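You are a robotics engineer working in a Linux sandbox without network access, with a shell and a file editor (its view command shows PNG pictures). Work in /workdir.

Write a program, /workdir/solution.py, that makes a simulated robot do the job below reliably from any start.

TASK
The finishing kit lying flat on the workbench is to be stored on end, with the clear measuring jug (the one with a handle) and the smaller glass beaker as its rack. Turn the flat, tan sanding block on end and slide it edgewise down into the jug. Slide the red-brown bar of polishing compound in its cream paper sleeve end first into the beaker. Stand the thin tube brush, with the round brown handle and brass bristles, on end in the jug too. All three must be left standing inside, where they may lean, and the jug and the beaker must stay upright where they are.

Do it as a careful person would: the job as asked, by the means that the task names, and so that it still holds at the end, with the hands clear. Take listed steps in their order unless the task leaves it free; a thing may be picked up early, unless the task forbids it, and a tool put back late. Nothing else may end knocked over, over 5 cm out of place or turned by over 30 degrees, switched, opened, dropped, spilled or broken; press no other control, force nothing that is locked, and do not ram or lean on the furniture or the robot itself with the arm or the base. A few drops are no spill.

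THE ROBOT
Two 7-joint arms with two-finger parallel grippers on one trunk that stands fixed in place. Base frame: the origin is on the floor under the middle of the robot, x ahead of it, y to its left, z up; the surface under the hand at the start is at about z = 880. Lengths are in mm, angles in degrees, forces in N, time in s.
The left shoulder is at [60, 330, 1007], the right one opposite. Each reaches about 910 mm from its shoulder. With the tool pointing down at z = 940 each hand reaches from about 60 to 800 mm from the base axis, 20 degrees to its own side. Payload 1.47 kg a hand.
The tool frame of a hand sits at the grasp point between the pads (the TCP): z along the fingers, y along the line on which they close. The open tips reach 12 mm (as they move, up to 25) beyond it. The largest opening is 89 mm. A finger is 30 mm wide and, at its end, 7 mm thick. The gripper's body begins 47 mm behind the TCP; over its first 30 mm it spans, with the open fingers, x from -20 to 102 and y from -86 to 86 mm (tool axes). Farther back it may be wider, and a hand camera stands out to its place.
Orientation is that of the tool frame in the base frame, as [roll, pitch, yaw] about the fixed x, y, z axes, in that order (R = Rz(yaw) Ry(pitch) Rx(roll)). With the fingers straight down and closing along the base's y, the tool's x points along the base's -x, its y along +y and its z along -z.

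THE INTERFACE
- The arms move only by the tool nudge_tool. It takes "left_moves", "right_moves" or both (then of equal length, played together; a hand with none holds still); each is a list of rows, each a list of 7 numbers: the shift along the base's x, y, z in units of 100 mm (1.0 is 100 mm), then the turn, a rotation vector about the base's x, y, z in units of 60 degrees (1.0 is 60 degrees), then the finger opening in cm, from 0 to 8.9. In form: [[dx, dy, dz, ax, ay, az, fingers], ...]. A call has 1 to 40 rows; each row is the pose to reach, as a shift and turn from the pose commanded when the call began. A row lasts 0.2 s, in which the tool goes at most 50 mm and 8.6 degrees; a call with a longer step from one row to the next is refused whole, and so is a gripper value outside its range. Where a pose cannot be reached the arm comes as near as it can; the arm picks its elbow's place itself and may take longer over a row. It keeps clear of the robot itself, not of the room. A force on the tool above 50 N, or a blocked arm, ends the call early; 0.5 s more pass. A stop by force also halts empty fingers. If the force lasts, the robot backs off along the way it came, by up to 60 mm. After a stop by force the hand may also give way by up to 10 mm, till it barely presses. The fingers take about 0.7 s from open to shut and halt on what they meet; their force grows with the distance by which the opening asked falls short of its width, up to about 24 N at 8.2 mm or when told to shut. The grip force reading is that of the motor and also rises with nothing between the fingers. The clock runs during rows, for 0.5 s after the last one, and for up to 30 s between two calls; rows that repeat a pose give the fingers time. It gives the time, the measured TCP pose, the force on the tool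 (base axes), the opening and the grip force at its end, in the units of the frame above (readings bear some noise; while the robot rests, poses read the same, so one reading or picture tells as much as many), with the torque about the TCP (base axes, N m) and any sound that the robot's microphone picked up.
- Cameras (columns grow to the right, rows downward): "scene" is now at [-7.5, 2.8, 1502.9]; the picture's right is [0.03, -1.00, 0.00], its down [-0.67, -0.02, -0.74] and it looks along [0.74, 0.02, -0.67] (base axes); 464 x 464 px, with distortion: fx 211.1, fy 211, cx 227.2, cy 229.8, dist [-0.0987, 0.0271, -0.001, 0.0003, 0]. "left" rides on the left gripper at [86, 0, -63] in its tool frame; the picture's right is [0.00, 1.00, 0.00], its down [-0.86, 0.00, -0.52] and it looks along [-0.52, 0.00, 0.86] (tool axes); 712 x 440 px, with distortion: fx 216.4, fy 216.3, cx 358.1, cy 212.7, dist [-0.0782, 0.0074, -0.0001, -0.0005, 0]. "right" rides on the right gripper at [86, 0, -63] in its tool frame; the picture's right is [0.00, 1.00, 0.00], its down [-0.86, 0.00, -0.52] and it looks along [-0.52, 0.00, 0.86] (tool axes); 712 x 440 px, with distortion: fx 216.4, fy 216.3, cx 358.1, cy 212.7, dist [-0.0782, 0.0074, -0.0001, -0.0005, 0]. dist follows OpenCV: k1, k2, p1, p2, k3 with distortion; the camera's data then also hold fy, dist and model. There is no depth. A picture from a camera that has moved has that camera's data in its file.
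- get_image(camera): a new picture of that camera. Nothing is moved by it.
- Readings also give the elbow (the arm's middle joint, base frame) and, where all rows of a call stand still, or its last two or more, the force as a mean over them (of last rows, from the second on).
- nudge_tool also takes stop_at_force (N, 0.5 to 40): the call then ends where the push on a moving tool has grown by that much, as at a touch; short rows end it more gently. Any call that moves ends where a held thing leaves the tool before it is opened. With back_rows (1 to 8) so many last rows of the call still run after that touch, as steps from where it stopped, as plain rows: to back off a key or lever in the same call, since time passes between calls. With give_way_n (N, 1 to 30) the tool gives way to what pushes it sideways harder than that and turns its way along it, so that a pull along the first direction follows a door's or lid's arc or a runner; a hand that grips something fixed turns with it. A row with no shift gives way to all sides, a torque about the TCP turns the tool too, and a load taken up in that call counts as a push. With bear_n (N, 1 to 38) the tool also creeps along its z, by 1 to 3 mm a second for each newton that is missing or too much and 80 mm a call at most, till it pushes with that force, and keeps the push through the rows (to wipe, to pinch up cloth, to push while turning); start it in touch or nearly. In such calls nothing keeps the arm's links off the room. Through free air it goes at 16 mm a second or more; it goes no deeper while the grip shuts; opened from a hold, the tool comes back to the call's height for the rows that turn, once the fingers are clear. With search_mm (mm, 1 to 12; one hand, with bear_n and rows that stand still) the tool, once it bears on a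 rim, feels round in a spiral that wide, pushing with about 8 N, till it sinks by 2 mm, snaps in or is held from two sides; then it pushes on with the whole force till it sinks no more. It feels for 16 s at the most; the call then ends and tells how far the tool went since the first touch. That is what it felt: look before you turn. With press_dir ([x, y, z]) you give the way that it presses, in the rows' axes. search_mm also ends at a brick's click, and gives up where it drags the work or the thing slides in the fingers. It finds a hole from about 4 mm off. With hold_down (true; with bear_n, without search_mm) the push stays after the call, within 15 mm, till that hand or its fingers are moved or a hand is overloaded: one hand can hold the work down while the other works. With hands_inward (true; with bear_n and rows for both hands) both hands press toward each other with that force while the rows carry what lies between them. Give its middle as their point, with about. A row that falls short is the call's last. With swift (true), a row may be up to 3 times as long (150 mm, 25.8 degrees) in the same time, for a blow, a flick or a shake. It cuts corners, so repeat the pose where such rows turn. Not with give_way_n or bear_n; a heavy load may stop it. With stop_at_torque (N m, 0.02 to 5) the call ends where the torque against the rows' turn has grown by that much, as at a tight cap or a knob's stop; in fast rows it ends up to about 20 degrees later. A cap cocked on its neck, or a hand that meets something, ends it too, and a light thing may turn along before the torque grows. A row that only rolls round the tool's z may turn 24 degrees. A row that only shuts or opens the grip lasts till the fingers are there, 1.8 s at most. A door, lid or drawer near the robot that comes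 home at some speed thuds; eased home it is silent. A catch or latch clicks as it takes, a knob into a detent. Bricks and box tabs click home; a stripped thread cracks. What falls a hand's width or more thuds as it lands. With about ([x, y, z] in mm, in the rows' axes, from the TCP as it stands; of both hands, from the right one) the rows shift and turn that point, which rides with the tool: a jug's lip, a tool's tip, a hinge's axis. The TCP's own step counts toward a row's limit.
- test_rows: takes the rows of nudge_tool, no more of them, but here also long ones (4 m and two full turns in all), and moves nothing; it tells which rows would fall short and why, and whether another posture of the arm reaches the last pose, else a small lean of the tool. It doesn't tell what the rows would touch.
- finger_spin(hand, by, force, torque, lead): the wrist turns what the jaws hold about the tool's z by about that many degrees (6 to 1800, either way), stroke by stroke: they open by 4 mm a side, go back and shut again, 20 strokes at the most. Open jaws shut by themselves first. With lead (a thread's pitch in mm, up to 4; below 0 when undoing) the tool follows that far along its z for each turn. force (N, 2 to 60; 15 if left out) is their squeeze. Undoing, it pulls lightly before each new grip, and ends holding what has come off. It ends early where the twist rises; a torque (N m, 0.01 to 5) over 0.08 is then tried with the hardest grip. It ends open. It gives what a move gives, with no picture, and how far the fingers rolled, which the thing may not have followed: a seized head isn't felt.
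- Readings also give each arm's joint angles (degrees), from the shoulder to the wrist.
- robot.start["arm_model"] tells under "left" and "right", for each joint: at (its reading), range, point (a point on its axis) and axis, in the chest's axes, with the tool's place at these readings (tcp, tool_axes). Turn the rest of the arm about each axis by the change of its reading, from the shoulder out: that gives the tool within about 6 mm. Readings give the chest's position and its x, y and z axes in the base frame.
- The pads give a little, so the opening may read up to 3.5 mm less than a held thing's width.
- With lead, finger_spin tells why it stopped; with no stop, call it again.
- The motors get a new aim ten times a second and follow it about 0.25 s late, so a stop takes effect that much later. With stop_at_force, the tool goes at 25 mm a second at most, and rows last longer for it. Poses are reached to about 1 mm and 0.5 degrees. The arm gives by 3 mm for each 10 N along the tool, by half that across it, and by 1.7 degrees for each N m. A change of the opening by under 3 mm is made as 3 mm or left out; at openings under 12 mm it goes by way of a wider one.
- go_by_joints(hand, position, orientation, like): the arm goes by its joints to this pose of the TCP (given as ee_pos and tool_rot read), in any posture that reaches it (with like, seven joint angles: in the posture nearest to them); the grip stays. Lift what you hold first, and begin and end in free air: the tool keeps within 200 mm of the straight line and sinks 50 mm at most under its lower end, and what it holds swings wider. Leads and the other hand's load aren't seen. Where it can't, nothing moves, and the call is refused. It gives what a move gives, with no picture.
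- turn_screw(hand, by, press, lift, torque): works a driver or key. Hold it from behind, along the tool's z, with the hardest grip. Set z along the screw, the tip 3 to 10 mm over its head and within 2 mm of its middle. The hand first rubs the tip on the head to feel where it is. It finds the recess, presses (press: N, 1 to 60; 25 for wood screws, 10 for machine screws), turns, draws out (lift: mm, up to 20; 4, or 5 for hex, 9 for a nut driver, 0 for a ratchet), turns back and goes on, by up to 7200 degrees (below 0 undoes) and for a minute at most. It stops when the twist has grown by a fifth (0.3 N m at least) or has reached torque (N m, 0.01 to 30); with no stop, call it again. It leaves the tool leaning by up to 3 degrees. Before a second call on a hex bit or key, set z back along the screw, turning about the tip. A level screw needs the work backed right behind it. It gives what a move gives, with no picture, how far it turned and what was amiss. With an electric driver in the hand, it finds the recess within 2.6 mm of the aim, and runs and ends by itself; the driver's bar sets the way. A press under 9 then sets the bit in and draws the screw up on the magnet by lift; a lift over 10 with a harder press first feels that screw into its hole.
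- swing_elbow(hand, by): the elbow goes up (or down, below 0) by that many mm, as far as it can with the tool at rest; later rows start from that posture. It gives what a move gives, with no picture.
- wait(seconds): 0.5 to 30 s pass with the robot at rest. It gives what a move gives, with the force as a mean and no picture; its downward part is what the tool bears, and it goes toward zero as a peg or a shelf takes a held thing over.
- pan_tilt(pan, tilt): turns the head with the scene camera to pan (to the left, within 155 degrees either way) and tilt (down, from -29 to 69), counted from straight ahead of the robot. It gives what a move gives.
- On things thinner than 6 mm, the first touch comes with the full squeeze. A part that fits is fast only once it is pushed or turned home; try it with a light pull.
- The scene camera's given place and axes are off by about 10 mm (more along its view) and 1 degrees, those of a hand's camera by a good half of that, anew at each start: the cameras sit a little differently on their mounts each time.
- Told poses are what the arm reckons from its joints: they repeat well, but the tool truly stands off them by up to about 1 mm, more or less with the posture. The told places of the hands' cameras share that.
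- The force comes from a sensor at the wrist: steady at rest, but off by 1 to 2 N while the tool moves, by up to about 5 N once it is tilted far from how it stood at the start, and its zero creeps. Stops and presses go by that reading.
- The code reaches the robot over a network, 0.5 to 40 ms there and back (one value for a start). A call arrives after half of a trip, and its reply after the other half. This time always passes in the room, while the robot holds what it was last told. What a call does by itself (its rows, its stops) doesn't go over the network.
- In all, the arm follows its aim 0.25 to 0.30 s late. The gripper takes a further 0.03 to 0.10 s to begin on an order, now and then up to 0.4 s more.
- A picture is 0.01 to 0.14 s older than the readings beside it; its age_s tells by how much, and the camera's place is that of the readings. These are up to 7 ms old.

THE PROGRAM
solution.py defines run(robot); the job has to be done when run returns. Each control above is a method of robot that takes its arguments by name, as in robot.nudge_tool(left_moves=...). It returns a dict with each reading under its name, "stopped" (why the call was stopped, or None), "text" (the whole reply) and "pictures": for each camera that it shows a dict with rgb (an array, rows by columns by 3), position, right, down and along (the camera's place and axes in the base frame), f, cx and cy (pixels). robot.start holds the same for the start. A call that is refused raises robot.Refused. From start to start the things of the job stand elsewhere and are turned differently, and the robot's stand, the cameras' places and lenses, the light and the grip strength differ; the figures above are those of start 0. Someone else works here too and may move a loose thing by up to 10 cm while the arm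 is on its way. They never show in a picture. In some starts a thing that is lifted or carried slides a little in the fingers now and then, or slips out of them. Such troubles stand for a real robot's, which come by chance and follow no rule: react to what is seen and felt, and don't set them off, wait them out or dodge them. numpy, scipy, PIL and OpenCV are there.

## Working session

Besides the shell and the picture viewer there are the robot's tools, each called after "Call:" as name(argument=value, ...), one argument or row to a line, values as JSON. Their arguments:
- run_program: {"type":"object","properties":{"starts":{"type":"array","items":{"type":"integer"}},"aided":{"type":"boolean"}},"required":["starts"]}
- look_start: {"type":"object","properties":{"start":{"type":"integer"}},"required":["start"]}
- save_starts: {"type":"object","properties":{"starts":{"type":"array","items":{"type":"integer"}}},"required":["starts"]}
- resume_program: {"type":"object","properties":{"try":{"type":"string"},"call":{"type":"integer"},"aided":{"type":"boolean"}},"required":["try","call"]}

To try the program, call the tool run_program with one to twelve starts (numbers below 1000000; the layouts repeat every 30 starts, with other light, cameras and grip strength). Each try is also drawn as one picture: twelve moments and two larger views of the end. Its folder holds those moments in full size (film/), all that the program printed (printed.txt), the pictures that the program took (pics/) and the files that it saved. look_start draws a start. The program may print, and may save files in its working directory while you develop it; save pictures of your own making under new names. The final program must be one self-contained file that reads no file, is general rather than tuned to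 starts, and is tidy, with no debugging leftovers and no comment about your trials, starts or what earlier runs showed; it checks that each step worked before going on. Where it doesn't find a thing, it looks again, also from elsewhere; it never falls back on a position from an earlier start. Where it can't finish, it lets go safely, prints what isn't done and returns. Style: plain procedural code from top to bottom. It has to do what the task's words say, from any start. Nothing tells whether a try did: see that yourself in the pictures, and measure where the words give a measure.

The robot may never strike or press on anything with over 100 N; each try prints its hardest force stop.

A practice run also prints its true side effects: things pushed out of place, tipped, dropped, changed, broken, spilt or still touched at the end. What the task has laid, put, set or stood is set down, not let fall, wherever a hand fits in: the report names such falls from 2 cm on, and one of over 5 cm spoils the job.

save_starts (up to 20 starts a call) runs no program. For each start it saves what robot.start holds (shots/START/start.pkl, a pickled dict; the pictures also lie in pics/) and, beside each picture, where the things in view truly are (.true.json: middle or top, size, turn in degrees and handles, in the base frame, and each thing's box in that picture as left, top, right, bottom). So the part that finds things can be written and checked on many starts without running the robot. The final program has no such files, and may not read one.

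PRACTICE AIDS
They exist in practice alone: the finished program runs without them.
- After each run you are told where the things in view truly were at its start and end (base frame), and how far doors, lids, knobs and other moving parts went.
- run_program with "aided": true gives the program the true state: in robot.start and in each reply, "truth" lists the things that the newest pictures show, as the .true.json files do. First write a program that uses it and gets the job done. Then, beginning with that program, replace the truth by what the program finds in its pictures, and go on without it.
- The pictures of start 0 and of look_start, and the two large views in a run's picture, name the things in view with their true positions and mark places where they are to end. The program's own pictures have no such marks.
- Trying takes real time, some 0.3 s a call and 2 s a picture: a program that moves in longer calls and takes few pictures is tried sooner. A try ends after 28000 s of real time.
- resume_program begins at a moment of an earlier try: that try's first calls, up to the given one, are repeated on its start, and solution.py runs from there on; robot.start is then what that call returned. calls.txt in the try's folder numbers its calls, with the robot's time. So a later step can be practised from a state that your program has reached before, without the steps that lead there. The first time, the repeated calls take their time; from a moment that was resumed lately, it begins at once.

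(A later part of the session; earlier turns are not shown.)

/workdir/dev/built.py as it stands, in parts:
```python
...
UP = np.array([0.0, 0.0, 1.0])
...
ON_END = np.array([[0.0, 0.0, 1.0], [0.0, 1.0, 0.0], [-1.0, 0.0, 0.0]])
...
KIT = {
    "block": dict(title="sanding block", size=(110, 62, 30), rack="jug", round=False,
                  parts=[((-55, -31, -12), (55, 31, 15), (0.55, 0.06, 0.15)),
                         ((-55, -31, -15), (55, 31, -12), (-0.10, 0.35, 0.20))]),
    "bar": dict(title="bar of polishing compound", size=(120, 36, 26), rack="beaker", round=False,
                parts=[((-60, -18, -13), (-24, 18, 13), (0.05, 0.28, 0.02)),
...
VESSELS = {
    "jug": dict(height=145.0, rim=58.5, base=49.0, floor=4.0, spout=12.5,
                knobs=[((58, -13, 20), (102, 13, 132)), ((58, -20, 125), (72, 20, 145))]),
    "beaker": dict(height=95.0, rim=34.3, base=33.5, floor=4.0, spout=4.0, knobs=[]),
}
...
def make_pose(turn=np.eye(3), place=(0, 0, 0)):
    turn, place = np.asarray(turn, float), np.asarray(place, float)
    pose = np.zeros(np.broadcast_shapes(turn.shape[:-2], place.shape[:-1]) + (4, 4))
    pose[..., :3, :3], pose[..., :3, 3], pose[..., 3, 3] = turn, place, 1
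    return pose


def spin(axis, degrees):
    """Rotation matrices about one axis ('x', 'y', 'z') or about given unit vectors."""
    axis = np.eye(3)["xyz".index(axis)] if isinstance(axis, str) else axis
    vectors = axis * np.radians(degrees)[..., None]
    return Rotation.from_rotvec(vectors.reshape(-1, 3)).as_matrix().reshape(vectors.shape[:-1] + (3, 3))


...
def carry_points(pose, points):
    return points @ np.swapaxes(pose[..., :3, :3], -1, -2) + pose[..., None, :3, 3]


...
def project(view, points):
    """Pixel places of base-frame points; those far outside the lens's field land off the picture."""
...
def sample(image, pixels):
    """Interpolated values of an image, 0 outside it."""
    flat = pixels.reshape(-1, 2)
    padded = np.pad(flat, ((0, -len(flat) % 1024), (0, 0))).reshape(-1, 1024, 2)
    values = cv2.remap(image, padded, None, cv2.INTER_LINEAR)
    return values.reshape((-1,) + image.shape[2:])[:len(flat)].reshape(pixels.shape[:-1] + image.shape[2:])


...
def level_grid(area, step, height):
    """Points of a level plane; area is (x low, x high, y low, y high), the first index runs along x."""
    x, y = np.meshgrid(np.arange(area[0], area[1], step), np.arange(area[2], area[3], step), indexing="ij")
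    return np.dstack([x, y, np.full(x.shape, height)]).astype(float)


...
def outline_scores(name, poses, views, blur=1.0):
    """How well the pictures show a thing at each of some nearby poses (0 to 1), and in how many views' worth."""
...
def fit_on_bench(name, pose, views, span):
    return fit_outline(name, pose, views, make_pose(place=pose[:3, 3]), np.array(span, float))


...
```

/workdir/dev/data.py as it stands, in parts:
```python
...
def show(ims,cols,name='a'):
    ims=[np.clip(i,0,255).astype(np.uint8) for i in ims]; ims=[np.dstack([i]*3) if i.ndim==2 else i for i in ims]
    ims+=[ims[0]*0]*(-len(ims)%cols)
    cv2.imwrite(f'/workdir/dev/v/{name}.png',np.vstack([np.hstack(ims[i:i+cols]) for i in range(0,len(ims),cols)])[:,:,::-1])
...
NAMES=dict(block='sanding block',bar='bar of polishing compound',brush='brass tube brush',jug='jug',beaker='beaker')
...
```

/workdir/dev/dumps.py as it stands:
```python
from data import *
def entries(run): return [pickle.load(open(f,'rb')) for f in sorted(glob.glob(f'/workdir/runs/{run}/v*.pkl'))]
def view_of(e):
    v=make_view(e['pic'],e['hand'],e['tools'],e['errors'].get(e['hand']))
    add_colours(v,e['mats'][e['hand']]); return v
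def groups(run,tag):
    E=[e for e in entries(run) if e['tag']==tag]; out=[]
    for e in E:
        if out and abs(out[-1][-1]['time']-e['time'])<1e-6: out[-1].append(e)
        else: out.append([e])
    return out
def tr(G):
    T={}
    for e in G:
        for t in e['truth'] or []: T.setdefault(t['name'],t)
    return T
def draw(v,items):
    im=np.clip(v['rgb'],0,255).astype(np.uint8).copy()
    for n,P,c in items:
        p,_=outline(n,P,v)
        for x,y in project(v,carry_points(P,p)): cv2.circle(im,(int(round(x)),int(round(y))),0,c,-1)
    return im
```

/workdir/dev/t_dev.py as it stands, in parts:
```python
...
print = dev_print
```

```bash
cd /workdir/dev && cat >> p3_find.py <<'EOF'


def warmth(name, poses, views):
    """The share of a thing's upper end that shows warmer in colour than the mat, in each of some poses."""
    length = KIT[name]["size"][0]
    points = carry_points(poses, np.outer(np.linspace(4, 32, 6) - length / 2, (1, 0, 0)))
    warm = seen = 0
    for view in views:
        pixels = project(view, points)
        shown = sample(view["sight"], pixels) > 0.9
        warm = warm + np.sum(shown & (sample(view["tones"], pixels)[..., 1:].sum(-1) > 0.14), 1)
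        seen = seen + np.sum(shown, 1)
    return warm / np.maximum(seen, 4)


def find_inside(name, vessel_pose, views):
    """Look for a thing that stands, upright or leaning, anywhere in its vessel."""
    vessel, half = VESSELS[KIT[name]["rack"]], np.array(KIT[name]["size"]) / 2
    step, ends = 6 if KIT[name]["round"] else 4, []
    for radius, height in ((vessel["base"], vessel["floor"]), (vessel["rim"], min(vessel["height"], 2 * half[0]))):
        spots = level_grid((-48, 49, -48, 49), step, height).reshape(-1, 3)
        spots = spots[np.hypot(spots[:, 0], spots[:, 1]) < radius - half[1]]
        ends.append(spots[np.argsort(np.hypot(spots[:, 0], spots[:, 1]))] + vessel_pose[:3, 3])
    feet = np.repeat(ends[0], len(ends[1]), 0)
    axes = np.tile(ends[1], (len(ends[0]), 1)) - feet
    axes /= np.linalg.norm(axes, axis=1, keepdims=True)
    leans, fits = Rotation.from_rotvec(np.cross(UP, axes)).as_matrix(), []
    for heading in [0] if KIT[name]["round"] else range(0, 180, 15):
        poses = make_pose(leans @ spin("z", heading) @ ON_END, feet + axes * half[0])
        warm = warmth(name, poses, views)
        poses = poses[(warm > 0.7) | (np.arange(len(poses)) == 0)]
        scores = outline_scores(name, poses, views, 1.8)[0]
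        fits.append((poses[scores.argmax()], scores.max()))
    pose, fit = fit_on_bench(name, max(fits, key=lambda found: found[1])[0], views, (3, 3, 8))
    return pose, fit * warmth(name, pose[None], views)[0]
EOF
cat > tinside.py <<'EOF'
from dumps import *
import built; built.print=lambda *a:None
for run in sys.argv[1:]:
    E=entries(run)
    for tag in('hover','after','end'):
      o=''
      for G in groups(run,tag):
        e=G[0]; V=[view_of(x) for x in G]; T=tr(G)
        if tag!='end' and not e['move']['stores']: continue
        for n in ([e['name']] if tag!='end' else KIT):
            t0=time.time(); K=e['poses'][KIT[n]['rack']]; P,s=find_inside(n,K,V); t=T.get(NAMES[n])
            o+=' | %s %.2f'%(n,s)
            if tag!='hover' and t: o+=' %s'%(P[:3,3]-t['centre']).round()
            o+=' %.1fs'%(time.time()-t0)
      print(run[4:],tag,o)
EOF
python tinside.py 006_start31 006_start32 006_start37 006_start47
```

```text
start31 hover  | block 0.07 0.2s | bar 0.20 0.2s | brush 0.13 0.1s
start31 after  | block 0.55 [ 1.  1. -1.] 1.1s | bar 0.43 [ 3.  3. -1.] 0.2s | brush 0.19 [ 60. -32.   0.] 0.1s
start31 end  | block 0.57 [ 0.  0. -1.] 0.9s | bar 0.40 [ 1.  1. -1.] 0.2s | brush 0.30 [-11. -72.  -0.] 0.1s
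start32 hover  | block 0.05 0.1s | bar 0.18 0.2s | brush 0.32 0.1s
start32 after  | block 0.62 [1. 0. 0.] 1.1s | bar 0.52 [0. 1. 0.] 0.2s | brush 0.48 [-6. -5.  0.] 0.1s
start32 end  | block 0.45 [-1.  1.  0.] 1.2s | bar 0.40 [0. 0. 0.] 0.2s | brush 0.37 [-3. -5. -2.] 0.2s
start37 hover  | block 0.05 0.2s | bar 0.17 0.2s | brush 0.33 0.1s
start37 after  | block 0.56 [ 1. -1. -0.] 1.0s | bar 0.47 [ 5.  3. -1.] 0.2s | brush 0.54 [-3. -0. -0.] 0.1s
start37 end  | block 0.30 [ 1. -1. -0.] 0.6s | bar 0.37 [ 1. -0. -1.] 0.2s | brush 0.35 [ 0. -1. -0.] 0.1s
start47 hover  | block 0.12 0.2s | bar 0.12 0.2s | brush 0.37 0.1s
start47 after  | block 0.54 [ 0.  0. -0.] 1.1s | bar 0.51 [-1. -1. -0.] 0.3s | brush 0.31 [-14. -44.  -0.] 0.1s
start47 end  | block 0.51 [-2. -1. -0.] 1.0s | bar 0.15 [-1. -1. -0.] 0.2s | brush 0.43 [-4. -1. -0.] 0.2s
```

```bash
cd /workdir/dev && python - <<'EOF'
from dumps import *
ims=[]
for run in('006_start31','006_start47','006_start32'):
  for G in (groups(run,'after')[-1],groups(run,'end')[-1]):
    V=[view_of(e) for e in G]; K=G[0]['poses']['jug']; P,s=find_inside('brush',K,V)
    for v in V:
        im=draw(v,[('brush',P,(0,255,0))]); c=project(v,K[:3,3]+UP*110).astype(int)
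        c=np.clip(c,(85,85),(712-85,440-85))
        ims.append(cv2.resize(im[c[1]-85:c[1]+85,c[0]-85:c[0]+85],None,fx=2,fy=2,interpolation=cv2.INTER_CUBIC))
show(ims,4)
EOF
```

```text
(no output)
```

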